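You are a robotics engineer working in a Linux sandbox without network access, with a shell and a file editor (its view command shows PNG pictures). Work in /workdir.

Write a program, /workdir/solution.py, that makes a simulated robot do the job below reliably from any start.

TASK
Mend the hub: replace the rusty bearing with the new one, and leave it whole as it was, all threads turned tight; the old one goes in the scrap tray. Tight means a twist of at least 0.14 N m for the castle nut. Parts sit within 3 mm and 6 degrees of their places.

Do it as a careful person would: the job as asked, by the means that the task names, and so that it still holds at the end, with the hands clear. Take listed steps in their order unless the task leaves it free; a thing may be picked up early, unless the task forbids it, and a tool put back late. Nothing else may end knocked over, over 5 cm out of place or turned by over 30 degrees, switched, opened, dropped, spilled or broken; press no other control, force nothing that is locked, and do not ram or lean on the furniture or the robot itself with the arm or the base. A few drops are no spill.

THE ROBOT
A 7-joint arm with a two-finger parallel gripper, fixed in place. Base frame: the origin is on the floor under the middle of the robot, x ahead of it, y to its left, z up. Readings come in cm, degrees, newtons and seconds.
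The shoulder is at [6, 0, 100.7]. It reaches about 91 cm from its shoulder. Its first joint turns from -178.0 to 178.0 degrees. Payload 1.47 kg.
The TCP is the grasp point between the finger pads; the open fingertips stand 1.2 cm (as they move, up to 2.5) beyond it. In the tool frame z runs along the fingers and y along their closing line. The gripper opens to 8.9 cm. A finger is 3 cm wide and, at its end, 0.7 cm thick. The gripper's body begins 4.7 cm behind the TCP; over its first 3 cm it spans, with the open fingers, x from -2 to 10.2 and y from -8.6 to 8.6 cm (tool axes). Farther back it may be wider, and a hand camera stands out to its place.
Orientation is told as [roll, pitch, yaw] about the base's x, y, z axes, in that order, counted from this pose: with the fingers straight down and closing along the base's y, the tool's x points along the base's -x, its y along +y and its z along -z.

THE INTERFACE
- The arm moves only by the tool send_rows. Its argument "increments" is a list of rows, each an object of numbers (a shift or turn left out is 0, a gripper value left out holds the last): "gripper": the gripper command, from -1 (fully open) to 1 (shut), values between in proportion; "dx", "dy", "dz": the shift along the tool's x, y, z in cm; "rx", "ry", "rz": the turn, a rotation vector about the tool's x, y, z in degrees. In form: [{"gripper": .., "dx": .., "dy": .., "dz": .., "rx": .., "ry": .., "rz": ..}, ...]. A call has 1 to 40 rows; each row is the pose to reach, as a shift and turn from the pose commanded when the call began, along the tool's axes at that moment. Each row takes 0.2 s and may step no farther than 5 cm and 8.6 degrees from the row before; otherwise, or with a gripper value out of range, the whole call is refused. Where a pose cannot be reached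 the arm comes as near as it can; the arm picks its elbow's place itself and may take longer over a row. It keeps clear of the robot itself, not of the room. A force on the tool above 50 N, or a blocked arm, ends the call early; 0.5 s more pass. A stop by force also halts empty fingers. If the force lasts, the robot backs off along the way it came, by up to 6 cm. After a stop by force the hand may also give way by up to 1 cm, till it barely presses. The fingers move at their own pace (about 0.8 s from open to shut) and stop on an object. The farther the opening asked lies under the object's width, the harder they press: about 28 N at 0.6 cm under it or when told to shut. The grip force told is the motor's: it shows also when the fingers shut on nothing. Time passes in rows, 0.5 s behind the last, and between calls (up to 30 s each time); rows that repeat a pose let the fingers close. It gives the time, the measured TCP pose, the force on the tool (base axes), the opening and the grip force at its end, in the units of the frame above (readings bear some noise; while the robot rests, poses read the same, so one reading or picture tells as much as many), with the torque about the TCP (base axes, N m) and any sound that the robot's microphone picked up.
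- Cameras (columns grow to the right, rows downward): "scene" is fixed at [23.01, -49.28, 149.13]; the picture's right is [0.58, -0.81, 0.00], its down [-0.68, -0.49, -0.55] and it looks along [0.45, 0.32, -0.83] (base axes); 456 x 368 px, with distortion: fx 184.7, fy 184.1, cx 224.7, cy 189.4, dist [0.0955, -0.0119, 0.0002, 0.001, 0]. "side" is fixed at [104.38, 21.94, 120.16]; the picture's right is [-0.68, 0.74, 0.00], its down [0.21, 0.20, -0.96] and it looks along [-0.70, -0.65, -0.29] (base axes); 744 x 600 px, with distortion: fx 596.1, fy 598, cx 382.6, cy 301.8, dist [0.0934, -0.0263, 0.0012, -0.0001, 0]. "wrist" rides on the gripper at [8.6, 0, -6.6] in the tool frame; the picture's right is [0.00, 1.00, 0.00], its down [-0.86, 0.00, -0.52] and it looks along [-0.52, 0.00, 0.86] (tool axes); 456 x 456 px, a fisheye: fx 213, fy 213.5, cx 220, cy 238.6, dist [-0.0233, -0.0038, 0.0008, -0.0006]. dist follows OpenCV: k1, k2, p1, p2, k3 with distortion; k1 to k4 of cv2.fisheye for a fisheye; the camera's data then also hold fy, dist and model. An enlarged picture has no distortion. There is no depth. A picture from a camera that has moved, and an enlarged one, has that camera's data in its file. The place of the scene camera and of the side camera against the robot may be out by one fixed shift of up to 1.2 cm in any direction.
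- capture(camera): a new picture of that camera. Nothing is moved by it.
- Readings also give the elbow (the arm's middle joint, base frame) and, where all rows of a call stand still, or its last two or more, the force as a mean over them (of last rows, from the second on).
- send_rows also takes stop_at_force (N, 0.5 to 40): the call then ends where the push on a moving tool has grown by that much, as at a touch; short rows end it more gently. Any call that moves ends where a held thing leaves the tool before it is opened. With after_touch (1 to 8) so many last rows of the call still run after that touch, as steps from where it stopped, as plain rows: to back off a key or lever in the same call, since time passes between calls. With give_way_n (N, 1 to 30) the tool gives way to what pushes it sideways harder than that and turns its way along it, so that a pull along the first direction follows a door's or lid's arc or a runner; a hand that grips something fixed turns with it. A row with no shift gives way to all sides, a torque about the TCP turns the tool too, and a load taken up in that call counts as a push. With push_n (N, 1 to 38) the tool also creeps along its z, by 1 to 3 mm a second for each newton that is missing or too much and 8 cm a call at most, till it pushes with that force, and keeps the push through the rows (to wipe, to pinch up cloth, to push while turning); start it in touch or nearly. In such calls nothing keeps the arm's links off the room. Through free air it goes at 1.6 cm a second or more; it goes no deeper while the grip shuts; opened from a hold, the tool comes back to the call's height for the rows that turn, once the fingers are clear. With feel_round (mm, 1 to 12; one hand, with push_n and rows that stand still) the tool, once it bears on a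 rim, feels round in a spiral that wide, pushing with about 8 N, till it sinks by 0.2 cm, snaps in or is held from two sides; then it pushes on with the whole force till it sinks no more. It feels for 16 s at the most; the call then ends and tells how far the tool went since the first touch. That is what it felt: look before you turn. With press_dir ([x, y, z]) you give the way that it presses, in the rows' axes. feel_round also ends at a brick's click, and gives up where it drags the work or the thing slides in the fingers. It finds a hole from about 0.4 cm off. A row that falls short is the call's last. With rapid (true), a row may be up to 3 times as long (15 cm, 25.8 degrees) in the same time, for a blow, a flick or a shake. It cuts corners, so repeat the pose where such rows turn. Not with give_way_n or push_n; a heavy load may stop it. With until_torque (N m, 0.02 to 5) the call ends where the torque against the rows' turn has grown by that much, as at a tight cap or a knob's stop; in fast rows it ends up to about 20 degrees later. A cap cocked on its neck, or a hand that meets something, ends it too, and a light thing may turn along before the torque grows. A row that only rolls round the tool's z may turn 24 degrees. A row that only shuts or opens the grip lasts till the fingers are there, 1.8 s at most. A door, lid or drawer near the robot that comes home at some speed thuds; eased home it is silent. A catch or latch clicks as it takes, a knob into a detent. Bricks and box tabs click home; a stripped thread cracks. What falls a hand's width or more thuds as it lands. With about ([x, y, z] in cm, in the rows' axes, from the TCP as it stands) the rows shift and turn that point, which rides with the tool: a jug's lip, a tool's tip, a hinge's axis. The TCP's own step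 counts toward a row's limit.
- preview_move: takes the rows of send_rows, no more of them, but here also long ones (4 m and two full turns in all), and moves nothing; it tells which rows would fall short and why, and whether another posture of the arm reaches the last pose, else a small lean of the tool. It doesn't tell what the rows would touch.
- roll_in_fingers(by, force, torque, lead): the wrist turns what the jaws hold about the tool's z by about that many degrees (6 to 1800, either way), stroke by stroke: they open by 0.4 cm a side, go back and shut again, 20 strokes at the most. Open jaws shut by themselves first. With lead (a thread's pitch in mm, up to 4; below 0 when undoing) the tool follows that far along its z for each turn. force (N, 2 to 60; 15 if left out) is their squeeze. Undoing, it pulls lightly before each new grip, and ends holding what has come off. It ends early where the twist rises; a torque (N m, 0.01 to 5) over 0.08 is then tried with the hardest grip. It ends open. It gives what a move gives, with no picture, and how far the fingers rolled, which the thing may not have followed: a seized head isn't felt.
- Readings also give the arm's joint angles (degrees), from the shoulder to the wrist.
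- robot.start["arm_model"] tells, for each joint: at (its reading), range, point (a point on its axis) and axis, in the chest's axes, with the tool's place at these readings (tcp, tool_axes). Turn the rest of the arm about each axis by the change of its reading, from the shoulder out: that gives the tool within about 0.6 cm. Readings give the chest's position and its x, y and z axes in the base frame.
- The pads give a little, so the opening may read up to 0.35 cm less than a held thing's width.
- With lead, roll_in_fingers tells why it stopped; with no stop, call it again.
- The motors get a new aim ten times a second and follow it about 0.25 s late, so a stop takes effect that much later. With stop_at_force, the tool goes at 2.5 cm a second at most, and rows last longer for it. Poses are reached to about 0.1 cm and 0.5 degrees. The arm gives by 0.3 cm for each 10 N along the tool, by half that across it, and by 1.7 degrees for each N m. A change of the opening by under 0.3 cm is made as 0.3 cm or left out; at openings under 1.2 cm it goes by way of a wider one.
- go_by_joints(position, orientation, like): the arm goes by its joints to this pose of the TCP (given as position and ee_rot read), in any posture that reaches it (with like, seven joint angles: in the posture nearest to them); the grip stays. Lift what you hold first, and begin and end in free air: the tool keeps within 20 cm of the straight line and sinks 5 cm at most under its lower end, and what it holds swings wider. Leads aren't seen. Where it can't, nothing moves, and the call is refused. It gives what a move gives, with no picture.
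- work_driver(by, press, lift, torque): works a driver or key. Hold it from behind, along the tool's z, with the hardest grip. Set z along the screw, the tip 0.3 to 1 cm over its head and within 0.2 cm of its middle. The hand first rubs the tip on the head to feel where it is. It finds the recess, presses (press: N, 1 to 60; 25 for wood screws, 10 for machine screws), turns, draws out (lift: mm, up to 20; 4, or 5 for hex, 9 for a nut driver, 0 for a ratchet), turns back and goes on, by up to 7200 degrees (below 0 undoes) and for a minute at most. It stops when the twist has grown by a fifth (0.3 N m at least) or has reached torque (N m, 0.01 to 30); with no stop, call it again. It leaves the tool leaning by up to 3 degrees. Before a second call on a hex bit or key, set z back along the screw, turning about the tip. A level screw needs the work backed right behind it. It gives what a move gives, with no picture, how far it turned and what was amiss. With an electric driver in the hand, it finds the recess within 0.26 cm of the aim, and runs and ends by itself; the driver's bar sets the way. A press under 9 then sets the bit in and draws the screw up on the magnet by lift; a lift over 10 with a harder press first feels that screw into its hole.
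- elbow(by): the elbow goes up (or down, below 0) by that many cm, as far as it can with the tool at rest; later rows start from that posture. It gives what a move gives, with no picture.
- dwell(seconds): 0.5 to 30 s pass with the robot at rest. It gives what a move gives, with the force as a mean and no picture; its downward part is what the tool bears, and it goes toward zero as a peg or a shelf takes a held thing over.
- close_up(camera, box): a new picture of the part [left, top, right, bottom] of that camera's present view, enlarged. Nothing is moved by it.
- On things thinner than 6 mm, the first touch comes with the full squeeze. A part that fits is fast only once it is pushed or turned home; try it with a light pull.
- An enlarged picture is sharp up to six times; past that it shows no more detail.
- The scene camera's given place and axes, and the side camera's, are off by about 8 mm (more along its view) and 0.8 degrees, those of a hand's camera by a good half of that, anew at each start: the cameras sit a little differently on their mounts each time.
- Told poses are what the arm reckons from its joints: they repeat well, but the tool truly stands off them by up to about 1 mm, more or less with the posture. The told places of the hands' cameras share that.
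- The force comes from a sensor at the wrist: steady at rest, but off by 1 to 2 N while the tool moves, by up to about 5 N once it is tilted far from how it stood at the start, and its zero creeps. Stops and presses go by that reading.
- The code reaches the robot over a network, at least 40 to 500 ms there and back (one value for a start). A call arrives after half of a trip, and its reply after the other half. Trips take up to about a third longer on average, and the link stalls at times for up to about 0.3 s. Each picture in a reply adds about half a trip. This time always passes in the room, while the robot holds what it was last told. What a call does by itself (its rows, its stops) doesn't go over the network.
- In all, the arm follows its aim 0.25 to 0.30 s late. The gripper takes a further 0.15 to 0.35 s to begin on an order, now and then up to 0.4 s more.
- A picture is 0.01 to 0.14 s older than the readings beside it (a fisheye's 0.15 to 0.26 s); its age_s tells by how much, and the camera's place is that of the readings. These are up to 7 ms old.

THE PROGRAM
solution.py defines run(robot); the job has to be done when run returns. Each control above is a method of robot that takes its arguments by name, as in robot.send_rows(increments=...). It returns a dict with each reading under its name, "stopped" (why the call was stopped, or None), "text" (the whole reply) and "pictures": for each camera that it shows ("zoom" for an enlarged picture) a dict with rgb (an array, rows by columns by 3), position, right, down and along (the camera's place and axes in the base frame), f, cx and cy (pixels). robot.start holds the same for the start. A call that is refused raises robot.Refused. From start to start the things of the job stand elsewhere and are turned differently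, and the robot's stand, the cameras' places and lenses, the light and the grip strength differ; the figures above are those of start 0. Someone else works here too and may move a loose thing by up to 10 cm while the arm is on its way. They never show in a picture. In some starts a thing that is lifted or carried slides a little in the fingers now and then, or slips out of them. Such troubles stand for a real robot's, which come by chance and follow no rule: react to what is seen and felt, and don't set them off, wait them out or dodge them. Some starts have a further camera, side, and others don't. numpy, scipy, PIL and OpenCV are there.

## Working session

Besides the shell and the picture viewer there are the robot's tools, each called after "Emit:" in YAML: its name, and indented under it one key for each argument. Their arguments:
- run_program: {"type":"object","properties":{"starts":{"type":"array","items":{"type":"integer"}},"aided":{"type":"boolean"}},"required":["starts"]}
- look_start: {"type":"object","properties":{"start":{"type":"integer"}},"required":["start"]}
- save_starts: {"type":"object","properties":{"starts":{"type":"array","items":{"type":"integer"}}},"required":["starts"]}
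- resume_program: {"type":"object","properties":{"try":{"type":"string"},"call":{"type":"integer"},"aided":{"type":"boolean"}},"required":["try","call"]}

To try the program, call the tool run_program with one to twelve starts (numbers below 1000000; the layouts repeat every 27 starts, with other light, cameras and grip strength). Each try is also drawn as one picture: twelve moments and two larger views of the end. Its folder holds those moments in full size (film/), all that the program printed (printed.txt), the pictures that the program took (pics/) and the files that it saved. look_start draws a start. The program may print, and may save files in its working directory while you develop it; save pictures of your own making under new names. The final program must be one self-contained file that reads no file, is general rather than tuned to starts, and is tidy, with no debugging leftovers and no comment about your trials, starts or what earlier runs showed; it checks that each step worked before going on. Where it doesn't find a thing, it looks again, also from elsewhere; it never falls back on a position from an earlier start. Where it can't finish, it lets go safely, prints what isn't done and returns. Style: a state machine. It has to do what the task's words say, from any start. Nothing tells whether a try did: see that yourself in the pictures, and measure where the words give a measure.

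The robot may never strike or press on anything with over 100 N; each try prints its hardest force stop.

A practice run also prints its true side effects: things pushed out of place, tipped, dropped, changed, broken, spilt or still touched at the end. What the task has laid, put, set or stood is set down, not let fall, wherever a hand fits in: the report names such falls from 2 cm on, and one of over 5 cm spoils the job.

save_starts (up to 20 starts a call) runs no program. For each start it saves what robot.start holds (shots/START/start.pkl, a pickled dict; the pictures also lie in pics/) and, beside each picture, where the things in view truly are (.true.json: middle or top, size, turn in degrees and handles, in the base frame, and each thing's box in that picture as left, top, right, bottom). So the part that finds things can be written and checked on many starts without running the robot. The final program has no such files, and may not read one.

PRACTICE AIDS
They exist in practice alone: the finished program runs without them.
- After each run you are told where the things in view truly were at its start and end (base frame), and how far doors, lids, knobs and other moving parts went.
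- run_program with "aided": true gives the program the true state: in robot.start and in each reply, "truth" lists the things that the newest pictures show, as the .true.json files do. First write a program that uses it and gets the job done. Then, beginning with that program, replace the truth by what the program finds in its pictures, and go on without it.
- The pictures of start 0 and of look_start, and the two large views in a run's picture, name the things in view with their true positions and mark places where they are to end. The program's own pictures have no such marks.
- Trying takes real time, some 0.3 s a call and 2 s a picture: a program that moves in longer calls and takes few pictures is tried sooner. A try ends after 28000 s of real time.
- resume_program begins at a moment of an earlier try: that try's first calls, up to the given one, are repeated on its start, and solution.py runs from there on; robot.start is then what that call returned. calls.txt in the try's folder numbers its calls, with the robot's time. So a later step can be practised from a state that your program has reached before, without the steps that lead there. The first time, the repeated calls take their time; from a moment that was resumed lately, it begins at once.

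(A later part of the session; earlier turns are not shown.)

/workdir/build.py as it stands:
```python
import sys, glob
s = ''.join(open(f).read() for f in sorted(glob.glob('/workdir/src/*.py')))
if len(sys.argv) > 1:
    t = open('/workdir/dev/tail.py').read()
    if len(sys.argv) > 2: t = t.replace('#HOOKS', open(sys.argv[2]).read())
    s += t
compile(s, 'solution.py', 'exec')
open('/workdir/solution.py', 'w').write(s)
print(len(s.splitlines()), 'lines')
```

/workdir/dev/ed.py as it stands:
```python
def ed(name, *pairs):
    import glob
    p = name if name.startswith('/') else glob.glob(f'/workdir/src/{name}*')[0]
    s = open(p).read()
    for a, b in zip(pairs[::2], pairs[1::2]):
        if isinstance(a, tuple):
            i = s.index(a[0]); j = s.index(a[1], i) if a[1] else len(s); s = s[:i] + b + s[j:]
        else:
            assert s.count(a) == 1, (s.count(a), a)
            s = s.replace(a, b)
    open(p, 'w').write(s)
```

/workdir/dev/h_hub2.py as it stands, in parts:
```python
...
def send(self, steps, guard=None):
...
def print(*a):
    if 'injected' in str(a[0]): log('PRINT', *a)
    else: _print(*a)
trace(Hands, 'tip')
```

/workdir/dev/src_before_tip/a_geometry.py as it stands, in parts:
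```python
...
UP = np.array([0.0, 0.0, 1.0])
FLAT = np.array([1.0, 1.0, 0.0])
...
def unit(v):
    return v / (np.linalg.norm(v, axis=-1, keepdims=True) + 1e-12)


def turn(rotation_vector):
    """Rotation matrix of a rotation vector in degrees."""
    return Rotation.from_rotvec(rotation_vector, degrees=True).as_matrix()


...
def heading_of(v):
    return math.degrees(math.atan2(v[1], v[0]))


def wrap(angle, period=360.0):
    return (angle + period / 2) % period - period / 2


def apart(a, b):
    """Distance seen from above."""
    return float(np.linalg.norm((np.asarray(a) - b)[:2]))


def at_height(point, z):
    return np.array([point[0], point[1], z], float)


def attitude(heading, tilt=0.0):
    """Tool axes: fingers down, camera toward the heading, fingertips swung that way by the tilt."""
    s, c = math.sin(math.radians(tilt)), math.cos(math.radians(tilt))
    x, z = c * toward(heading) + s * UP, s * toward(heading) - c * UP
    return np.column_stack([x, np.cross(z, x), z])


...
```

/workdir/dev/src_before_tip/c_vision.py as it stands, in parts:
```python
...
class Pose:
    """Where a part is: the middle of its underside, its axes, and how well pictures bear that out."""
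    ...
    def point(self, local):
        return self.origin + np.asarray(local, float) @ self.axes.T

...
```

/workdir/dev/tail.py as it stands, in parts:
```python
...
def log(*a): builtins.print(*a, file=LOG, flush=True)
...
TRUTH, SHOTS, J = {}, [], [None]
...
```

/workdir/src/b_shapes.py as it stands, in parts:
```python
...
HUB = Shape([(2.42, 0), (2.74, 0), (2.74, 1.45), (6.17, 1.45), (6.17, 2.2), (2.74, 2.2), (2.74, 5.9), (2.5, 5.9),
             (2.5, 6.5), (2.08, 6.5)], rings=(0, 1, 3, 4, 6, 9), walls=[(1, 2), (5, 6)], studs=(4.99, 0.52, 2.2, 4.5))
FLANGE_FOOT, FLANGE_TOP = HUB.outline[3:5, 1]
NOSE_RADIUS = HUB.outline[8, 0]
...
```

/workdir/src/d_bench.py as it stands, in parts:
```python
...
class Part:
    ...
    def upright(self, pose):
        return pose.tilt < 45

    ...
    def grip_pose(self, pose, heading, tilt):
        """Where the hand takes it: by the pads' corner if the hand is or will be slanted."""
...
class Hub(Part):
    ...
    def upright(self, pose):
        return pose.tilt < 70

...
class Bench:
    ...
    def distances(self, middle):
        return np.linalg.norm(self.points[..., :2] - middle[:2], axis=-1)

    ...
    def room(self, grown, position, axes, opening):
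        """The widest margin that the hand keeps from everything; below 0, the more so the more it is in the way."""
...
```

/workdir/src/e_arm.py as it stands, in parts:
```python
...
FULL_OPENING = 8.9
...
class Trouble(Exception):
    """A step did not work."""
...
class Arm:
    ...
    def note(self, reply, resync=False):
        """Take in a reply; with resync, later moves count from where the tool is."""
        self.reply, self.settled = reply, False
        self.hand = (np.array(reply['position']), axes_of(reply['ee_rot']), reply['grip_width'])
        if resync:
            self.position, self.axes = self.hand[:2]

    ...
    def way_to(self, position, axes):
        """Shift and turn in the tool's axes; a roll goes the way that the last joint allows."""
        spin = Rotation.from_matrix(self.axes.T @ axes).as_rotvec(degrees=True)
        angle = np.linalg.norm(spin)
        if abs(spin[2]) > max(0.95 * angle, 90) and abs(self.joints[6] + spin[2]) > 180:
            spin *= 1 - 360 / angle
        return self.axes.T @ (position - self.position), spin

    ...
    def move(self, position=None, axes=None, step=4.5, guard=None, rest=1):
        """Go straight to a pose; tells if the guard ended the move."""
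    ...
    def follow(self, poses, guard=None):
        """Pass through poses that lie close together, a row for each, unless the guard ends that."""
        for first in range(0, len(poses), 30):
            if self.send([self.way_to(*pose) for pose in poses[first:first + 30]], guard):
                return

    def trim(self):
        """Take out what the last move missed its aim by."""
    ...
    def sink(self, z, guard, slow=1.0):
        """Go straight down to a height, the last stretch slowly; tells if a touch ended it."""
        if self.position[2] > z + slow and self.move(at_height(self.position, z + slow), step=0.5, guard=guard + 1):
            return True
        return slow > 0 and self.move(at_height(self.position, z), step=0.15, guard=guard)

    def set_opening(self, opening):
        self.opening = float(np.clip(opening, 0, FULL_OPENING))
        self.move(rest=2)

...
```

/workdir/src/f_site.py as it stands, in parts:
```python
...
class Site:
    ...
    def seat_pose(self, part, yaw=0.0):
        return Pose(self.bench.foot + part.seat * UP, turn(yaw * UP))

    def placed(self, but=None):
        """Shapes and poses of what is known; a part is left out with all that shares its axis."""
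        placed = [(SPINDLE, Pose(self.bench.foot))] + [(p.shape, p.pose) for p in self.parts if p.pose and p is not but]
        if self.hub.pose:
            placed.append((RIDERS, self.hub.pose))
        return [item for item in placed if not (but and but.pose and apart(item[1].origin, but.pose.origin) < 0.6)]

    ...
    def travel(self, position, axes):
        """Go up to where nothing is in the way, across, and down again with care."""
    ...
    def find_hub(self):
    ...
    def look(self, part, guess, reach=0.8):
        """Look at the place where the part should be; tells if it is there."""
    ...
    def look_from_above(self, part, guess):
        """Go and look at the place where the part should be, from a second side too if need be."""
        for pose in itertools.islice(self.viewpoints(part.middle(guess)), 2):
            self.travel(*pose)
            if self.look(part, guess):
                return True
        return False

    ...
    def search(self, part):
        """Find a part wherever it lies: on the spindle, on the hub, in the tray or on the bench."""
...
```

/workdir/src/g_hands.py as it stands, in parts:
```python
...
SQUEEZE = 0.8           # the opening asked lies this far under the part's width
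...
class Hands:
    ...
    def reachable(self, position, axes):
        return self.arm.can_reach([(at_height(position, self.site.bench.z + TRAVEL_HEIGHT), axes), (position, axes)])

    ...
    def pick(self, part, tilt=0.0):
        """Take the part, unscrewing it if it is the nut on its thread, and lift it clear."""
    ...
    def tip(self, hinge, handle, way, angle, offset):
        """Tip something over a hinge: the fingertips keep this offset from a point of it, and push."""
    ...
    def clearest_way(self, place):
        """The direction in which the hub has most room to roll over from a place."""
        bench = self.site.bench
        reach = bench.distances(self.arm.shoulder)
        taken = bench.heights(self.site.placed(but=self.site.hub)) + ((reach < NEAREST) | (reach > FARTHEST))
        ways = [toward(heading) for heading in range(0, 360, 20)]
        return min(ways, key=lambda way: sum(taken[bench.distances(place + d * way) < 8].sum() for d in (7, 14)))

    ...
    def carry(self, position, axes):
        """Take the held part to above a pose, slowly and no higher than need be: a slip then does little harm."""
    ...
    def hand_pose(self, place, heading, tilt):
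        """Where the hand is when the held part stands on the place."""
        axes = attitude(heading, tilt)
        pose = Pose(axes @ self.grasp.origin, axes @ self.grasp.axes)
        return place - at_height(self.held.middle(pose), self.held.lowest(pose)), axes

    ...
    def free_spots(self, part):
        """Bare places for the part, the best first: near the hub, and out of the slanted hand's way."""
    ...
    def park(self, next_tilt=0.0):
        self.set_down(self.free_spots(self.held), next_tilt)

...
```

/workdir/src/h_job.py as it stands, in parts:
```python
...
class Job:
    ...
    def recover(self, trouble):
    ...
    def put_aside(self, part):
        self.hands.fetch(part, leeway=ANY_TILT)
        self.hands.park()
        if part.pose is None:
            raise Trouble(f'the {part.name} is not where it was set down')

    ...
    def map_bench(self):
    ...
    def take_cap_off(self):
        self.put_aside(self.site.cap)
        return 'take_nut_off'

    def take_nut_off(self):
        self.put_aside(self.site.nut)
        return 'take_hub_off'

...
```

Emit:
run_program:
  starts: [4,6,8,18,20,22]
  aided: true

```text
start 4: the program ran to its end; ended at 1631 s after 752 calls; force stops 0; side effects: none; picture: runs/052_start4/film.png
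truly, at the start (base frame, cm): new bearing middle [35.8, -45.8, 74.8], turned 92.0 degrees; flanged hub body middle [62.2, -33.9, 80.6], turned -135.0 degrees; dust cap middle [62.2, -33.9, 85.5], turned -135.0 degrees; scrap top [49.2, -53.6, 74.4], turned -132.0 degrees; finned cylinder middle [36.8, -22.6, 77.3], turned -45.0 degrees
truly, at the end (base frame, cm): new bearing middle [35.8, -45.8, 74.8], turned 92.0 degrees; flanged hub body middle [39.7, -5.8, 77.9], turned -145.0 degrees; outer bearing middle [57.4, -18.0, 74.8], turned -124.0 degrees; spindle washer middle [50.1, -21.7, 74.1], turned -5.0 degrees; toothed lock washer middle [72.1, -4.1, 74.1], turned -108.0 degrees; castle nut middle [69.2, -21.5, 74.8], turned 45.0 degrees; dust cap middle [48.3, -35.0, 76.2], turned -135.0 degrees; rusty bearing middle [62.2, -33.9, 78.2], turned -135.0 degrees; scrap top [49.2, -53.6, 74.4], turned -132.0 degrees; finned cylinder middle [36.8, -22.6, 77.3], turned -45.0 degrees; copper head gasket middle [63.7, -1.4, 74.1], turned -125.0 degrees
DROP hub from h 14.4 r 5.8 went [-10.33   9.23   4.07] tilt 129 t 379.0
Trouble with lifting the hub off: the hub cannot be set upright
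Trouble with lifting the hub off: the hub was not found
Trouble with lifting the hub off: the hub was not found
Trouble with lifting the hub off: the hub was not found
Trouble with lifting the hub off: the hub was not found
Trouble with lifting the hub off: the hub was not found
Trouble with lifting the hub off: the hub was not found
Not done: lifting the hub off; laying the rusty bearing in the scrap tray; seating the new bearing; putting the hub back; putting the outer bearing and the washers back; putting the castle nut back; tightening the castle nut; pressing the dust cap on; making sure that the rusty bearing is still in the tray

start 6: the program ran to its end; ended at 1460 s after 662 calls; force stops 0; side effects: none; picture: runs/052_start6/film.png
truly, at the start (base frame, cm): new bearing middle [65.6, 17.2, 74.8], turned -65.0 degrees; flanged hub body middle [63.0, 30.0, 80.6], turned -90.0 degrees; dust cap middle [63.0, 30.0, 85.5], turned -90.0 degrees; scrap top [58.9, 5.8, 74.4], turned 85.0 degrees
truly, at the end (base frame, cm): new bearing middle [65.6, 17.2, 74.8], turned -65.0 degrees; flanged hub body middle [26.4, 36.7, 77.9], turned 168.0 degrees; outer bearing middle [19.1, 28.1, 74.8], turned -53.0 degrees; spindle washer middle [41.8, 36.3, 74.1], turned -149.0 degrees; castle nut middle [53.6, 23.5, 74.8], turned 90.0 degrees; dust cap middle [72.1, 9.0, 76.2], turned -90.0 degrees; rusty bearing middle [63.0, 30.0, 78.2], turned -85.0 degrees; scrap top [58.9, 5.8, 74.4], turned 85.0 degrees; finned cylinder middle [37.0, 19.9, 77.3], turned -1.0 degrees; copper head gasket middle [41.0, 54.0, 74.1], turned -80.0 degrees
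DROP hub from h 14.4 r 4.8 went [-15.44  -0.97   3.18] tilt 180 t 402.0
Trouble with lifting the hub off: the hub cannot be set upright
Trouble with lifting the hub off: the hub was not found
Trouble with lifting the hub off: the hub was not found
Trouble with lifting the hub off: the hub was not found
Trouble with lifting the hub off: the hub was not found
Trouble with lifting the hub off: the hub was not found
Trouble with lifting the hub off: the hub was not found
Not done: lifting the hub off; laying the rusty bearing in the scrap tray; seating the new bearing; putting the hub back; putting the outer bearing and the washers back; putting the castle nut back; tightening the castle nut; pressing the dust cap on; making sure that the rusty bearing is still in the tray

start 8: the program ran to its end; ended at 1943 s after 809 calls; force stops 0; side effects: none; picture: runs/052_start8/film.png
truly, at the start (base frame, cm): new bearing middle [48.8, 1.0, 74.8], turned 144.0 degrees; flanged hub body middle [63.0, 20.0, 80.6], turned -90.0 degrees; dust cap middle [63.0, 20.0, 85.5], turned -90.0 degrees; scrap top [64.8, -10.7, 74.4], turned -63.0 degrees; copper head gasket middle [41.0, 44.0, 74.1], turned -80.0 degrees; finned cylinder middle [37.0, 10.0, 77.3], turned 0.0 degrees
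truly, at the end (base frame, cm): new bearing middle [42.9, 3.3, 74.8], turned 139.0 degrees; flanged hub body middle [49.9, 0.3, 77.9], turned -12.0 degrees; outer bearing middle [67.4, 2.8, 74.8], turned -139.0 degrees; spindle washer middle [72.1, 4.5, 74.1], turned 76.0 degrees; toothed lock washer middle [69.6, -0.6, 74.1], turned 14.0 degrees; castle nut middle [53.1, 10.5, 74.8], turned 91.0 degrees; dust cap middle [62.6, 35.6, 76.2], turned -90.0 degrees; rusty bearing middle [63.0, 20.1, 78.2], turned -90.0 degrees; scrap top [65.2, -12.0, 74.4], turned -65.0 degrees; finned cylinder middle [37.0, 10.0, 77.3], turned 0.0 degrees; copper head gasket middle [41.0, 44.0, 74.1], turned -80.0 degrees
Trouble with unscrewing the castle nut: the part slipped out of the fingers
Trouble with unscrewing the castle nut: the part slipped out of the fingers
DROP hub from h 14.5 r 4.3 went [-0.48  4.24 17.81] tilt 1 t 525.9
Trouble with lifting the hub off: the hub cannot be set upright
Trouble with lifting the hub off: the hub was not found
Trouble with lifting the hub off: the hub was not found
Trouble with lifting the hub off: the hub was not found
Trouble with lifting the hub off: the hub was not found
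Trouble with lifting the hub off: the hub was not found
Trouble with lifting the hub off: the hub was not found
Not done: lifting the hub off; laying the rusty bearing in the scrap tray; seating the new bearing; putting the hub back; putting the outer bearing and the washers back; putting the castle nut back; tightening the castle nut; pressing the dust cap on; making sure that the rusty bearing is still in the tray

start 18: the program ran to its end; ended at 1881 s after 1126 calls; force stops 0; side effects: none; picture: runs/052_start18/film.png
truly, at the start (base frame, cm): new bearing middle [48.1, -7.6, 74.8], turned -155.0 degrees; flanged hub body middle [63.0, 25.0, 80.6], turned -90.0 degrees; dust cap middle [63.0, 25.0, 85.5], turned -90.0 degrees; scrap top [64.3, 1.1, 74.4], turned -131.0 degrees; finned cylinder middle [37.0, 15.0, 77.3], turned 0.0 degrees
truly, at the end (base frame, cm): new bearing middle [63.0, 24.9, 78.2], turned -156.0 degrees; flanged hub body middle [63.0, 24.9, 80.6], turned -90.0 degrees; outer bearing middle [63.1, 25.0, 84.0], turned 41.0 degrees; spindle washer middle [63.0, 25.0, 85.0], turned -61.0 degrees; toothed lock washer middle [31.3, 36.1, 74.1], turned -120.0 degrees; castle nut middle [69.7, 14.1, 74.8], turned 90.0 degrees; dust cap middle [52.5, 15.0, 76.2], turned -90.0 degrees; rusty bearing middle [64.3, 1.1, 75.2], turned -126.0 degrees; scrap top [64.3, 1.1, 74.4], turned -131.0 degrees; finned cylinder middle [37.0, 15.0, 77.3], turned 0.0 degrees; copper head gasket middle [41.0, 49.0, 74.1], turned -80.0 degrees
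DROP hub from h 14.5 r 3.8 went [-20.66   5.33   4.  ] tilt 140 t 405.7
Trouble with putting the outer bearing and the washers back: the part slipped out of the fingers
Trouble with putting the outer bearing and the washers back: the arm was stopped: stopped in row 2: the held thing left the tool; the commanded pose is now the measured one
Trouble with putting the outer bearing and the washers back: the part slipped out of the fingers
Trouble with putting the outer bearing and the washers back: the fingers did not close on the toothed washer
Trouble with putting the outer bearing and the washers back: the part slipped out of the fingers
Trouble with putting the outer bearing and the washers back: the part slipped out of the fingers
Trouble with putting the outer bearing and the washers back: the part slipped out of the fingers
Trouble with putting the outer bearing and the washers back: the part slipped out of the fingers
Not done: putting the outer bearing and the washers back; putting the castle nut back; tightening the castle nut; pressing the dust cap on; making sure that the rusty bearing is still in the tray

start 20: the program ran to its end; ended at 2527 s after 1148 calls; force stops 0; side effects: none; picture: runs/052_start20/film.png
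truly, at the start (base frame, cm): new bearing middle [47.6, -2.3, 74.8], turned 4.0 degrees; flanged hub body middle [63.0, 20.0, 80.6], turned -90.0 degrees; dust cap middle [63.0, 20.0, 85.5], turned -90.0 degrees; scrap top [60.9, 2.3, 74.4], turned 101.0 degrees; finned cylinder middle [37.0, 10.0, 77.3], turned 0.0 degrees; scrap tray middle [60.9, 2.3, 75.5], turned 101.0 degrees
truly, at the end (base frame, cm): new bearing middle [63.0, 20.1, 78.2], turned -27.0 degrees; flanged hub body middle [63.0, 20.0, 80.6], turned -93.0 degrees; dust cap middle [63.0, 20.0, 85.5], turned -100.0 degrees; rusty bearing middle [61.2, 0.6, 75.2], turned -80.0 degrees; scrap top [60.9, 0.7, 74.4], turned 101.0 degrees; finned cylinder middle [37.0, 10.0, 77.3], turned 0.0 degrees; copper head gasket middle [41.0, 44.0, 74.1], turned -80.0 degrees; scrap tray middle [60.9, 0.7, 75.5], turned 101.0 degrees
DROP hub from h 14.5 r 4.7 went [-17.84   4.63   3.42] tilt 180 t 455.6
Trouble with lifting the hub off: the hub cannot be set upright
Trouble with pressing the dust cap on: the dust cap does not go down on the spindle
The hub is mended.

start 22: the program ran to its end; ended at 1646 s after 747 calls; force stops 0; side effects: none; picture: runs/052_start22/film.png
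truly, at the start (base frame, cm): new bearing middle [55.9, -32.7, 74.8], turned 122.0 degrees; flanged hub body middle [69.3, -26.9, 80.6], turned -135.0 degrees; dust cap middle [69.3, -26.9, 85.5], turned -135.0 degrees; scrap top [49.9, -47.3, 74.4], turned -118.0 degrees; finned cylinder middle [43.8, -15.6, 77.3], turned -45.0 degrees
truly, at the end (base frame, cm): new bearing middle [55.9, -32.7, 74.8], turned 122.0 degrees; flanged hub body middle [56.4, 11.9, 77.9], turned -168.0 degrees; outer bearing middle [63.0, -10.5, 74.8], turned 141.0 degrees; spindle washer middle [61.3, 14.6, 74.1], turned -136.0 degrees; toothed lock washer middle [60.9, 3.3, 74.1], turned -30.0 degrees; castle nut middle [60.2, -38.4, 74.8], turned 45.0 degrees; dust cap middle [35.2, -31.9, 76.2], turned -135.0 degrees; rusty bearing middle [69.3, -26.9, 78.2], turned -135.0 degrees; scrap top [49.9, -47.3, 74.4], turned -118.0 degrees; finned cylinder middle [43.8, -15.6, 77.3], turned -45.0 degrees; copper head gasket middle [70.7, 5.7, 74.1], turned -125.0 degrees
DROP hub from h 14.5 r 3.9 went [-9.86 13.6   4.02] tilt 144 t 418.8
Trouble with lifting the hub off: the hub cannot be set upright
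Trouble with lifting the hub off: the hub was not found
Trouble with lifting the hub off: the hub was not found
Trouble with lifting the hub off: the hub was not found
Trouble with lifting the hub off: the hub was not found
Trouble with lifting the hub off: the hub was not found
Trouble with lifting the hub off: the hub was not found
Not done: lifting the hub off; laying the rusty bearing in the scrap tray; seating the new bearing; putting the hub back; putting the outer bearing and the washers back; putting the castle nut back; tightening the castle nut; pressing the dust cap on; making sure that the rusty bearing is still in the tray
```

```bash
cd /workdir; cat > dev/tips.sh <<'E'
#!/bin/bash
awk '/> tip/{p=1; print "TIP"; next} p&&/^  send/{l=$0; if ($3==15) print; next} /fit best hub/{b=$0} /< examine True/&&p{print b; p=0} /< examine False/&&p{print "F " b}' /workdir/runs/$1/log.txt | sed -E 's/true tilt/tt/; s/np.float64//g; s/([0-9]\.[0-9]{2})[0-9]+/\1/g; s/ j \[[^]]*\]//; s/ moved \[[^]]*\]//; s/ T \[[^]]*\]//; s/ miss.*//;  s/ +/ /g' | cut -c1-130 | head -${2:-16}
E
chmod +x dev/tips.sh; for r in 4 18 20 22; do echo == $r; dev/tips.sh 052_start$r 14; done
```

```text
== 4
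TIP
 send 21 15 t: 475.7 p [45.55,-13.79,86.42] r [0.2,0.3,123.7] F [-0.4,-0.1,0.2] w 2.03 ff 0.1 
F fit best hub s 0.06 [ 46.03 -12.16 80.64] tilt 108 yaw -45 err [-4.05 7.28 1.73] tt 133 yaw -144.0 #44
 fit best hub s 0.48 [ 46.11 -15.62 80.08] tilt 133 yaw 124 err [-0.11 0.02 -0.02] tt 133 yaw -144.0 #50
TIP
 send 22 15 t: 569.3 p [43.57,-11.95,86.36] r [-0.1,0.2,125.1] F [0.2,-0.4,0.4] w 2.03 ff 0.0 
F fit best hub s 0.10 [ 37. -10.27 79.99] tilt 108 yaw 92 err [-5.89 4.27 1.11] tt 133 yaw -146.0 #52
 fit best hub s 0.49 [ 44.52 -13.4 80.12] tilt 132 yaw 70 err [-0.02 -0.08 0.03] tt 133 yaw -146.0 #58
TIP
 send 22 15 t: 659.4 p [41.98,-9.71,86.31] r [-0.1,0.3,124.4] F [-0.4,0.0,0.3] w 2.03 ff 0.0 
F fit best hub s 0.08 [36.73 -5.87 80.56] tilt 122 yaw 104 err [-5.61 5.07 0.97] tt 133 yaw -147.0 #60
 fit best hub s 0.49 [ 42.89 -11.01 80.1 ] tilt 132 yaw 66 err [-0.01 -0.02 0.01] tt 133 yaw -147.0 #66
TIP
 send 22 15 t: 741.7 p [40.47,-7.2,86.32] r [0.1,0.3,122.9] F [0.1,-0.5,0.3] w 2.03 ff 0.0 
== 18
TIP
 send 24 15 t: 485.9 p [32.94,27.24,87.12] r [-0.3,0.0,-143.0] F [0.0,0.2,0.2] w 1.96 ff 0.0 
 fit best hub s 0.42 [26.17 22.18 73.93] tilt 0 yaw 27 err [ 0.07 -0.01 -0.02] tt 0 yaw -38.0 #47
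== 20
TIP
 send 16 15 t: 565.3 p [49.51,22.94,78.34] r [0.1,0.1,160.1] F [-0.1,0.0,0.1] w 2.04 ff 0.2 
 fit best hub s 0.43 [44.98 22.48 79.86] tilt 133 yaw -30 err [-0.02 -0.11 -0.25] tt 133 yaw -124.0 #44
TIP
 send 22 15 t: 615.8 p [48.86,20.04,86.28] r [-0.4,0.2,147.0] F [-0.2,0.4,0.3] w 2.04 ff 0.1 
F fit best hub s 0.13 [56.82 20.2 79.5 ] tilt 98 yaw 53 err [ 7.9 -1.6 1.17] tt 132 yaw -117.0 #46
 fit best hub s 0.43 [47.86 20.66 79.91] tilt 132 yaw -22 err [-0.01 -0.08 -0.17] tt 132 yaw -117.0 #52
TIP
 send 22 15 t: 719.0 p [52.11,18.71,86.24] r [-0.4,0.2,154.2] F [-0.4,0.0,0.3] w 2.04 ff 0.1 
F fit best hub s 0.14 [59.02 18.08 78.69] tilt 69 yaw -109 err [ 7.58 -2.12 1.93] tt 132 yaw -112.0 #54
 fit best hub s 0.38 [50.55 19.25 79.91] tilt 132 yaw -19 err [-0.12 -0.05 -0.14] tt 132 yaw -112.0 #60
TIP
 send 22 15 t: 823.0 p [55.02,17.62,86.16] r [-0.2,0.3,158.4] F [-0.6,0.1,0.3] w 2.04 ff 0.1 
F fit best hub s 0.11 [59.47 12.8 80.2 ] tilt 126 yaw -77 err [ 7.7 -3.52 0.38] tt 132 yaw -106.0 #62
== 22
TIP
 send 26 15 t: 510.5 p [55.05,-2.53,87.55] r [0.2,0.0,108.6] F [-0.2,0.2,0.0] w 1.99 ff 0.1 
F fit best hub s 0.07 [50.2 -0.35 80.18] tilt 102 yaw 79 err [-5.46 6.14 1.61] tt 132 yaw 179.0 #44
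 fit best hub s 0.52 [58.6 -5.31 80.11] tilt 132 yaw 91 err [ 0.02 -0.02 0.02] tt 132 yaw 179.0 #50
TIP
 send 22 15 t: 607.0 p [58.52,-0.78,86.32] r [0.3,-0.1,90.2] F [-0.3,0.0,-0.2] w 1.99 ff 0.1 
F fit best hub s 0.07 [57.26 -0.65 78.83] tilt 66 yaw -162 err [-3.73 6.26 2.25] tt 132 yaw -177.0 #52
 fit best hub s 0.49 [58.62 -2.46 80.05] tilt 132 yaw 89 err [-0.01 0.03 -0.03] tt 132 yaw -177.0 #58
TIP
 send 22 15 t: 704.9 p [58.27,2.05,86.26] r [0.1,0.2,93.9] F [-0.4,-0.2,-0.3] w 1.99 ff 0.1 
F fit best hub s 0.07 [60.91 8.39 80.47] tilt 147 yaw 5 err [ 1.06 8.96 -0.15] tt 133 yaw -174.0 #60
 fit best hub s 0.54 [58.46 0.31 80.08] tilt 133 yaw 42 err [-0.1 -0.05 -0.04] tt 133 yaw -174.0 #66
TIP
 send 22 15 t: 785.5 p [57.94,4.79,86.45] r [0.3,0.1,95.5] F [-0.3,-0.1,0.0] w 1.99 ff 0.0 
```

```bash
cd /workdir; for r in 4 6 8 22; do echo == $r; n=$(grep -n "cannot be set upright" runs/052_start$r/log.txt | head -1 | cut -d: -f1); sed -n "$n,\$p" runs/052_start$r/log.txt | awk '/> examine/{e=$0} /fit best hub/{b=$0} /< examine/{print e " =>" b; b=""} /< likely/{print} /PRINT.*not found/{c++; if(c==2) exit}' | sed -E 's/true tilt/tt/; s/([0-9]\.[0-9])[0-9]+/\1/g; s/ moved \[[^]]*\]//; s/ t [0-9.]+//; s/fit best hub//; s/ +/ /g; s/ > examine hub//' | cut -c1-130 | head -9; done
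```

```text
== 4
 [36.6 -1.4 74.0] => s 0.2 [35.5 -1.2 80.0] tilt 129 yaw 65 err [-3.7 5.2 0.1] tt 133 yaw -148.0 #76
 < likely_places [[40.6, -7.4, 74.4]]
 [40.6 -7.4 74.4] => s 0.5 [39.7 -6.2 80.1] tilt 132 yaw 124 err [-0.0 0.0 0.0] tt 133 yaw -148.0 #81
 [35.1 1.0 74.4] => s 0.1 [30.8 -0.6 81.1] tilt 137 yaw 89 err [-6.8 4.2 0.9] tt 133 yaw -145.0 #83
 < likely_places []
 < likely_places []
 < likely_places [[39.6, -5.4, 74.4], [61.6, -2.9, 74.4], [53.6, -20.4, 74.0], [51.1, -34.4, 74.0]]
 [39.6 -5.4 74.4] =>
 [61.6 -2.9 74.4] => s 0.1 [65.9 -0.6 79.1] tilt 124 yaw -21 err [24.7 2.9 -0.5] tt 133 yaw -145.0 #91
== 6
 [21.9 38.9 74.0] => s 0.1 [20.9 38.4 80.0] tilt 128 yaw 121 err [-8.6 3.6 0.1] tt 132 yaw 165.0 #72
 < likely_places [[28.4, 35.9, 74.4]]
 [28.4 35.9 74.4] => s 0.5 [27.1 36.5 80.0] tilt 132 yaw 163 err [-2.8 0.8 -0.0] tt 132 yaw 165.0 #77
 [18.9 39.9 74.4] =>
 < likely_places []
 < likely_places []
 < likely_places [[41.4, 51.9, 74.0], [18.9, 7.9, 74.4], [58.4, 3.9, 74.4]]
 [41.4 51.9 74.0] => s 0.1 [42.2 56.6 80.4] tilt 108 yaw 30 err [16.4 16.9 1.5] tt 132 yaw 168.0 #85
 [18.9 7.9 74.4] =>
== 8
 [41.9 3.0 73.9] => s 0.1 [46.0 3.3 79.2] tilt 71 yaw -163 err [-6.8 2.4 2.4] tt 132 yaw -12.0 #78
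 < likely_places []
 < likely_places []
 < likely_places [[68.0, 4.0, 74.4], [66.5, -14.5, 74.4], [42.0, 42.5, 74.0]]
 [67.9 4.0 74.3] => s 0.1 [65.7 1.8 80.8] tilt 99 yaw 154 err [18.5 3.2 2.4] tt 132 yaw -12.0 #87
 [ 66.4 -14.4 74.3] => s 0.1 [ 65.7 -12.3 78.9] tilt 171 yaw -122 err [ 16.0 -12.1 -2.1] tt 132 yaw -12.0 #89
 [41.9 42.5 73.9] => s 0.1 [42.3 46.7 80.2] tilt 108 yaw 87 err [-7.0 43.3 1.3] tt 132 yaw -12.0 #91
 [41.9 3.0 74.3] => s 0.1 [46.0 3.4 79.2 ] tilt 71 yaw -161 err [-6.8 2.5 2.3] tt 132 yaw -12.0 #93
 < likely_places []
== 22
 [56.7 11.6 73.9] => s 0.1 [54.3 13.3 80.6] tilt 126 yaw 142 err [-1.8 7.9 0.8 ] tt 133 yaw -168.0 #75
 < likely_places [[57.7, 4.6, 74.4]]
 [57.7 4.6 74.3] => s 0.5 [57.5 5.8 80.0] tilt 132 yaw 46 err [ 0.0 -0.0 -0.0] tt 133 yaw -168.0 #81
 [55.7 14.6 73.9] => s 0.2 [53.7 15.7 80.4 ] tilt 132 yaw 84 err [-2.2 7.6 0.3] tt 133 yaw -165.0 #83
 < likely_places [[57.2, 7.6, 74.4]]
 [57.2 7.6 74.3] => s 0.5 [57.0 8.6 80.0] tilt 133 yaw 48 err [-0.0 -0.0 -0.0] tt 133 yaw -165.0 #88
 [54.7 17.1 73.9] => s 0.1 [53.2 16.7 80.1] tilt 131 yaw 135 err [-1.9 5.9 0.1] tt 132 yaw -167.0 #90
 < likely_places [[56.7, 10.1, 74.4]]
 [56.7 10.1 74.3] => s 0.5 [56.3 11.3 80.0] tilt 132 yaw 103 err [ 0.0 -0.0 -0.0] tt 132 yaw -167.0 #95
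```

```bash
cd /workdir/dev; cat > /tmp/e.py <<'E'
from ed import ed
ed('g_',
("    def tip(self, hinge", "    def clearest_way"),
'''    def tip_hub(self, grips, width, hinge, way, angle):
        """Take the hub by one of these grips, swing it this way over a hinge on the bench and let it fall on."""
        arm, site, bench = self.arm, self.site, self.site.bench
        arm.opening = width + 2.4
        swings = [turn(a * np.cross(UP, way)) for a in np.arange(0, angle, 3)]
        paths = [[(hinge + swing @ (position - hinge), swing @ axes) for swing in swings] for position, axes in grips]
        paths = [path for path in paths if self.reachable(*path[0]) and self.reachable(*path[-1])]
        if not paths:
            raise Trouble('the hub is out of reach')
        grown = bench.grown(site.placed(but=site.hub))
        path = max(paths, key=lambda path: min(bench.room(grown, *pose, arm.opening) for pose in path[::5]))
        position, axes = path[0]
        site.travel(position - 5 * axes[:, 2], axes)
        site.hub.pose = None
        if arm.move(position, step=0.5, guard=4):
            raise Trouble('the fingers were stopped above the hub')
        arm.set_opening(width - SQUEEZE)
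        arm.follow(path)
        arm.set_opening(width + 2.4)
        arm.move(arm.position - 6 * arm.axes[:, 2], step=1.0)

    def right_hub(self):
        """Tip a hub that has fallen over from its nose onto its side, and from there onto its foot."""
        site, hub = self.site, self.site.hub
        for _ in range(4):
            if hub.pose is None:
                site.search(hub)
            pose, axis = hub.pose, hub.pose.axes[:, 2]
            if hub.upright(pose):
                return
            if pose.tilt > 160:     # by the boss, over the nose's edge
                way = self.clearest_way(pose.origin)
                grips = [(pose.origin + 1.3 * UP, attitude(heading_of(-way), tilt)) for tilt in (0, -12)]
                hinge = pose.point(HUB.height * UP) + NOSE_RADIUS * way
                self.tip_hub(grips, hub.width, hinge, way, 44)
                hub.last_seen = hinge + 1.5 * way
            else:                   # by the flange's high edge, over its low one
                way, rim = -unit(FLAT * axis), unit(UP - axis[2] * axis)
                middle = pose.point((FLANGE_FOOT + FLANGE_TOP) / 2 * UP)
                grips = [(middle + 6.4 * rim, np.column_stack([np.cross(rim, y), y, -rim])) for y in (axis, -axis)]
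                hinge = middle - HUB.radius * rim
                self.tip_hub(grips, FLANGE_TOP - FLANGE_FOOT, hinge, way, pose.tilt - 62)
                hub.last_seen = hinge + HUB.radius * way
        raise Trouble('the hub cannot be set upright')

''')
ed('e_',
'''    def follow(self, poses, guard=None):
        """Pass through poses that lie close together, a row for each, unless the guard ends that."""
        for first in range(0, len(poses), 30):
            if self.send([self.way_to(*pose) for pose in poses[first:first + 30]], guard):
                return
''',
'''    def follow(self, poses):
        """Pass through poses that lie close together, a row for each."""
        for first in range(0, len(poses), 30):
            self.send([self.way_to(*pose) for pose in poses[first:first + 30]])
''')
E
PYTHONPATH=. python /tmp/e.py; cd ..; sed -i "s/trace(Hands, 'tip')/trace(Hands, 'tip_hub')/" dev/h_hub2.py; python - <<'E'
import numpy as np
rim=np.array([0,0,1.]); y=np.array([0,1.,0])
print(np.linalg.det(np.column_stack([np.cross(rim,y),y,-rim])))
E
W=150; n=$(grep -n "STATE complete_stack" runs/052_start18/log.txt | head -1 | cut -d: -f1); sed -n "$n,\$p" runs/052_start18/log.txt | grep -E -B4 "PRINT|choose_way Way" | grep -Ev "^--|> choose_way|STATE|straddle|> pick|fit |examine|> lift|likely|survey|tray" | sed -E 's/true tilt/tt/; s/np.float64//g; s/([0-9]\.[0-9]{2})[0-9]+/\1/g; s/ j \[[^]]*\]//; s/ mF \[[^]]*\]//; s/ T \[[^]]*\]//; s/ miss.*//; s/ +/ /g; s/Trouble with putting the outer bearing and the washers back//' | cut -c1-120 | sed -n 1,44p
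```

```text
1.0
 foot [63. 24.93 74. ] heading 0.01 mount [ 0.2 0.32 -0.04 0.19 0.05 -0.54]
 < choose_way Way(heading=(330.01), tilt=-12.0, spare=1.6)
 < choose_way Way(heading=(0.01), tilt=0.0, spare=1.6)
 foot [63.01 24.94 74. ] heading 0.01 mount [ 0.2 0.32 -0.04 0.19 0.05 -0.54]
 < choose_way Way(heading=(105.01), tilt=12.0, spare=0.7)
 send 2 t: 1166.7 p [63.82,25.02,90.44] r [-0.2,12.0,-180.0] F [0.4,-0.2,-0.6] w 3.81 ff 25.4 
 send 4 4.0 t: 1168.1 p [63.85,24.99,88.87] r [-0.2,11.9,-180.0] F [0.3,0.2,0.1] w 3.81 ff 25.1 
 send 15 3.0 t: 1171.2 p [63.99,24.66,87.9] r [-0.2,12.0,179.8] F [-1.1,-4.5,4.8] w 2.96 ff 5.2 stopped in row 13: TOUCH
PRINT : the part slipped out of the fingers
 foot [63. 24.93 74. ] heading 0.01 mount [ 0.2 0.32 -0.04 0.19 0.05 -0.54]
 < choose_way Way(heading=(356.20), tilt=12.0, spare=0.7)
 send 13 4 t: 1315.1 p [31.21,37.07,77.33] r [0.5,12.3,176.9] F [0.1,0.0,-0.1] w 3.81 ff 0.1 
 send 8 3 t: 1316.9 p [31.22,37.09,76.71] r [0.4,12.3,176.9] F [0.4,-0.4,0.7] w 3.81 ff 0.0 stopped in row 6: TOUCH 
 send 2 t: 1317.9 p [31.21,37.17,76.7] r [0.3,12.3,176.9] F [-0.7,-0.8,6.2] w 3.85 ff 0.7 
 send 3 t: 1320.4 p [31.2,37.32,76.95] r [0.0,12.2,176.6] F [0.5,-0.7,0.9] w 2.07 ff 0.3 stopped in row 2: the held thin
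PRINT : the arm was stopped: stopped in row 2: the held thing left the tool; the commanded pose is now the measured one
 foot [63.01 24.93 74. ] heading 0.01 mount [ 0.2 0.32 -0.04 0.19 0.05 -0.54]
 < choose_way Way(heading=(356.43), tilt=12.0, spare=0.7)
 send 2 t: 1385.0 p [31.29,37.07,76.67] r [0.1,11.7,177.3] F [-0.6,-1.3,6.9] w 3.81 ff 1.1 
 send 3 t: 1387.2 p [31.32,37.13,76.74] r [0.1,11.8,177.4] F [-1.1,-1.4,9.4] w 3.15 ff 26.4 
 send 6 t: 1388.3 p [31.21,36.99,79.42] r [0.0,11.7,177.4] F [0.1,0.0,-0.2] w 2.07 ff 0.2 stopped in row 3: the held thi
PRINT : the part slipped out of the fingers
 foot [63.01 24.93 74. ] heading 0.01 mount [ 0.2 0.32 -0.04 0.19 0.05 -0.54]
 < choose_way Way(heading=(-2.89), tilt=12.0, spare=0.7)
 send 13 4 t: 1488.7 p [31.3,36.72,77.35] r [0.1,12.0,177.6] F [0.4,0.0,-0.3] w 3.77 ff 0.0 
 send 8 3 t: 1490.5 p [31.26,36.75,76.7] r [0.1,12.0,177.6] F [0.3,-0.2,-0.1] w 3.77 ff 0.0 stopped in row 7: TOUCH 
 send 2 t: 1491.5 p [31.27,36.79,76.68] r [0.1,12.0,177.7] F [-1.1,-2.1,6.2] w 3.81 ff 1.1 
 send 3 t: 1493.4 p [31.27,37.06,76.94] r [-0.2,12.0,177.8] F [-1.3,-0.4,11.9] w 2.11 ff 2.4 
PRINT : the fingers did not close on the toothed washer
 foot [63. 24.93 74. ] heading 0.01 mount [ 0.2 0.32 -0.04 0.19 0.05 -0.54]
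 < choose_way Way(heading=(327.41), tilt=12.0, spare=0.7)
 send 2 t: 1563.0 p [31.17,36.38,76.7] r [0.0,11.9,148.1] F [-1.4,-3.0,6.8] w 3.89 ff 0.8 
 send 3 t: 1565.2 p [31.15,36.54,76.8] r [-0.3,11.9,147.8] F [-1.5,-1.0,8.8] w 3.03 ff 23.2 
 send 6 t: 1566.3 p [31.07,36.35,78.53] r [0.1,12.1,147.8] F [0.5,-0.3,-0.2] w 2.07 ff 0.0 stopped in row 3: the held th
PRINT : the part slipped out of the fingers
 foot [63. 24.93 74. ] heading 0.01 mount [ 0.2 0.32 -0.04 0.19 0.05 -0.54]
 < choose_way Way(heading=(25.03), tilt=12.0, spare=0.7)
 send 2 t: 1667.8 p [31.39,37.38,76.68] r [0.1,12.1,-155.0] F [-1.1,-1.7,6.7] w 3.81 ff 0.7 
 send 3 t: 1669.8 p [31.34,37.55,76.79] r [0.0,12.1,-154.8] F [-2.2,0.2,9.8] w 3.03 ff 23.4 
 send 6 t: 1670.8 p [31.4,37.26,78.55] r [-0.3,12.1,-155.0] F [0.6,-0.1,-0.4] w 2.11 ff 0.1 stopped in row 3: the held t
PRINT : the part slipped out of the fingers
 foot [63. 24.93 74. ] heading 0.01 mount [ 0.2 0.32 -0.04 0.19 0.05 -0.54]
 < choose_way Way(heading=(28.00), tilt=12.0, spare=0.7)
 send 2 t: 1771.8 p [31.51,36.99,76.68] r [0.1,12.1,-151.4] F [-1.2,-2.1,7.1] w 3.89 ff 0.8 
```

```bash
cd /workdir; cat > dev/h_pinch.py <<'E'
class Job(Job):
    def run(self):
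        site, arm, hands = self.site, self.arm, self.hands
        self.find_hub(); self.map_bench(); self.take_cap_off(); self.take_nut_off()
        part = site.lock_washer
        site.look_from_above(part, site.seat_pose(part))
        self.put_aside(part)
        def trial(tilt, press, how, slow):
            arm.opening = 3.8
            arm.move(at_height(arm.position, site.bench.z + 10))
            t = [t for t in self.robot.capture(camera='wrist')['truth'] if 'lock' in t['name']]
            t = t[0] if t else TRUTH['toothed lock washer']
            part.pose = Pose(at_height(t['centre'], site.bench.z), turn(t['yaw'] * UP))
            h = site.heading + wrap(t['yaw'] - site.heading, 30)
            p, a = part.grip_pose(part.pose, h, tilt)
            arm.move(p + 6 * UP, a)
            site.look(part, part.pose)
            if part.pose is None: return print('unseen', t)
            h = site.heading + wrap(part.pose.yaw - site.heading, 30)
            p, a = part.grip_pose(part.pose, h, tilt)
            arm.move(p + 1.2 * UP, a); arm.trim()
            arm.sink(p[2], guard=2)
            arm.move(arm.position - press * UP, rest=3)
            s = '%3d %5.2f %4s %s | %.2f F%.1f' % (tilt, press, how, slow, arm.hand[0][2] - site.bench.z, arm.reply['wrist_force'][2])
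            if isinstance(how, float):
                rows = [dict(gripper=1 - 2 * how / FULL_OPENING)] * 3
                arm.note(self.robot.send_rows(increments=rows))
            else:
                arm.note(self.robot.roll_in_fingers(by=-6, force=how, lead=-0.1), resync=True)
                s += ' ' + arm.reply['text'].split('stopped:')[-1].strip()[-14:].replace('\n', ' ')
            s += ' | %.2f w%.2f ff%.0f' % (arm.hand[0][2] - site.bench.z, arm.hand[2], arm.reply['finger_force'])
            def up(d, n):
                v = arm.axes.T @ (d * UP)
                r = self.robot.send_rows(increments=[dict(zip(('dx', 'dy', 'dz'), map(float, v * min(k / n, 1)))) for k in range(1, n + 2)])
                arm.note(r, resync=True)
            z = arm.hand[0][2]
            if slow: up(0.8, 12)
            up(5, 4)
            arm.note(self.robot.dwell(seconds=3))
            t = [t for t in self.robot.capture(camera='wrist')['truth'] if 'lock' in t['name']]
            held = bool(t) and t[0]['centre'][2] > site.bench.z + 2
            print(s, '| w%.2f ff%.0f' % (arm.hand[2], arm.reply['finger_force']), 'HELD tilt %s' % t[0]['tilt'] if held else '-')
            if held: up(z - arm.hand[0][2] + 0.15, 10)
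            arm.set_opening(3.9)
        for args in TRIALS:
            try: trial(*args)
            except (Trouble, self.robot.Refused) as e: print('trouble', args, str(e)[:60])
TRIALS = [(0, -0.05, 4, 1), (0, 0.1, 4, 1), (0, 0.1, 10, 1), (12, -0.05, 4, 1), (12, 0.1, 4, 1), (12, 0.1, 10, 1),
          (12, 0.35, 2.3, 1), (12, 0.35, 2.3, 0), (12, 0.15, 2.9, 1), (12, 0.35, 2.9, 1), (30, 0.2, 2.9, 1), (45, 0.2, 2.9, 1)]
E
python build.py dev dev/h_pinch.py
```

```text
1959 lines
```

Emit:
run_program:
  starts: [18,14]
  aided: true

```text
start 18: the program ran to its end; ended at 405 s after 177 calls; force stops 0; side effects: th lock is still touched; picture: runs/053_start18/film.png
truly, at the start (base frame, cm): new bearing middle [48.1, -7.6, 74.8], turned -155.0 degrees; flanged hub body middle [63.0, 25.0, 80.6], turned -90.0 degrees; dust cap middle [63.0, 25.0, 85.5], turned -90.0 degrees; scrap top [64.3, 1.1, 74.4], turned -131.0 degrees; finned cylinder middle [37.0, 15.0, 77.3], turned 0.0 degrees
truly, at the end (base frame, cm): new bearing middle [48.1, -7.6, 74.8], turned -155.0 degrees; flanged hub body middle [62.9, 24.8, 80.6], turned -90.0 degrees; outer bearing middle [63.0, 24.9, 84.0], turned -89.0 degrees; spindle washer middle [63.0, 24.9, 85.0], turned -89.0 degrees; toothed lock washer middle [63.0, 24.9, 85.3], turned -89.0 degrees; castle nut middle [60.3, 39.1, 74.8], turned 89.0 degrees; dust cap middle [52.6, 15.0, 76.2], turned -90.0 degrees; scrap top [64.3, 1.1, 74.4], turned -131.0 degrees; scrap tray middle [64.3, 1.1, 75.5], turned -131.0 degrees; finned cylinder middle [37.0, 15.0, 77.3], turned 0.0 degrees; leaflet middle [91.7, 11.4, 87.3], turned -111.0 degrees; copper head gasket middle [41.0, 49.0, 74.1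], turned -80.0 degrees
 run
    try: job.run()
         ~~~~~~~^^
  File "solution.py", line 1891, in run
    self.put_aside(part)
    ~~~~~~~~~~~~~~^^^^^^
  File "solution.py", line 1660, in put_aside
    self.hands.fetch(part, leeway=ANY_TILT)
    ~~~~~~~~~~~~~~~~^^^^^^^^^^^^^^^^^^^^^^^
  File "solution.py", line 1311, in fetch
    self.pick(part, tilt)
    ~~~~~~~~~^^^^^^^^^^^^
  File "solution.py", line 1876, in g
    r = f(self, *a, **k)
  File "solution.py", line 1294, in pick
    raise Trouble(f'the fingers did not close on the {part.name}')
<run_path>.Trouble: the fingers did not close on the toothed washer

start 14: the program ran to its end; ended at 363 s after 119 calls; force stops 0; side effects: none; picture: runs/053_start14/film.png
truly, at the start (base frame, cm): new bearing middle [56.6, -21.2, 74.8], turned 90.0 degrees; flanged hub body middle [69.3, -26.9, 80.6], turned -135.0 degrees; dust cap middle [69.3, -26.9, 85.5], turned -135.0 degrees; scrap top [47.7, -42.9, 74.4], turned -140.0 degrees; finned cylinder middle [43.8, -15.6, 77.3], turned -45.0 degrees; scrap tray middle [47.7, -42.9, 75.5], turned -140.0 degrees
truly, at the end (base frame, cm): new bearing middle [56.6, -21.2, 74.8], turned 90.0 degrees; flanged hub body middle [69.2, -26.8, 80.6], turned -135.0 degrees; outer bearing middle [69.2, -26.9, 84.0], turned -135.0 degrees; spindle washer middle [69.2, -26.9, 85.0], turned -135.0 degrees; toothed lock washer middle [69.2, -26.9, 85.3], turned -135.0 degrees; castle nut middle [69.3, -26.9, 87.2], turned -125.0 degrees; dust cap middle [62.9, -6.9, 76.2], turned -135.0 degrees; scrap top [47.7, -42.9, 74.4], turned -140.0 degrees; leaflet middle [86.4, -48.9, 87.3], turned -144.0 degrees; finned cylinder middle [43.8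, -15.6, 77.3], turned -45.0 degrees; scrap tray middle [47.7, -42.9, 75.5], turned -140.0 degrees; copper head gasket middle [70.7, 5.7, 74.1], turned -125.0 degrees
"solution.py", line 1876, in g
    r = f(self, *a, **k)
  File "solution.py", line 1409, in lift
    arm.move(at_height(arm.position, height), step=2.0)
    ~~~~~~~~^^^^^^^^^^^^^^^^^^^^^^^^^^^^^^^^^^^^^^^^^^^
  File "solution.py", line 746, in move
    return self.send([(share * shift, share * spin) for share in [*shares, *[1.0] * rest]], guard)
           ~~~~~~~~~^^^^^^^^^^^^^^^^^^^^^^^^^^^^^^^^^^^^^^^^^^^^^^^^^^^^^^^^^^^^^^^^^^^^^^^^^^^^^^
  File "solution.py", line 726, in send
    raise Slipped('the part slipped out of the fingers')
<run_path>.Slipped: the part slipped out of the fingers
```

```bash
cd /workdir; python - <<'E'
s=open('dev/h_pinch.py').read()
a=s.index("        self.find_hub()"); b=s.index("        def trial")
s=s[:a]+'''        def again(f):
            for _ in range(4):
                try: return f()
                except Trouble as e: self.recover(e)
        for f in (self.find_hub, self.map_bench, self.take_cap_off, self.take_nut_off): again(f)
        site.look_from_above(site.washer, site.seat_pose(site.washer))
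        again(lambda: hands.pick(site.washer))
        spot = min(hands.free_spots(site.hub)[:12], key=lambda s: abs(apart(s, arm.shoulder) - 55))
        hands.carry(*hands.hand_pose(spot, site.heading, 0))
        arm.move(at_height(arm.position, site.bench.z + 7), attitude(site.heading, 58))
        arm.note(self.robot.dwell(seconds=2))
        arm.move(at_height(arm.position, site.bench.z + 12), attitude(site.heading, 0))
        part = site.lock_washer
        t = [t for t in self.robot.capture(camera='wrist')['truth'] if 'lock' in t['name']][0]
        print(t['centre'], t['tilt'], t.get('size'))
        site.note(part, Pose(at_height(t['centre'], site.bench.z)))
        site.bench.clutter[site.bench.distances(part.pose.origin) < 8] = 3
        hands.park()
        site.travel(at_height(part.pose.origin, site.bench.z + 12), attitude(site.heading))
'''+s[b:]
open('dev/h_pinch.py','w').write(s)
E
python build.py dev dev/h_pinch.py
```

```text
1974 lines
```

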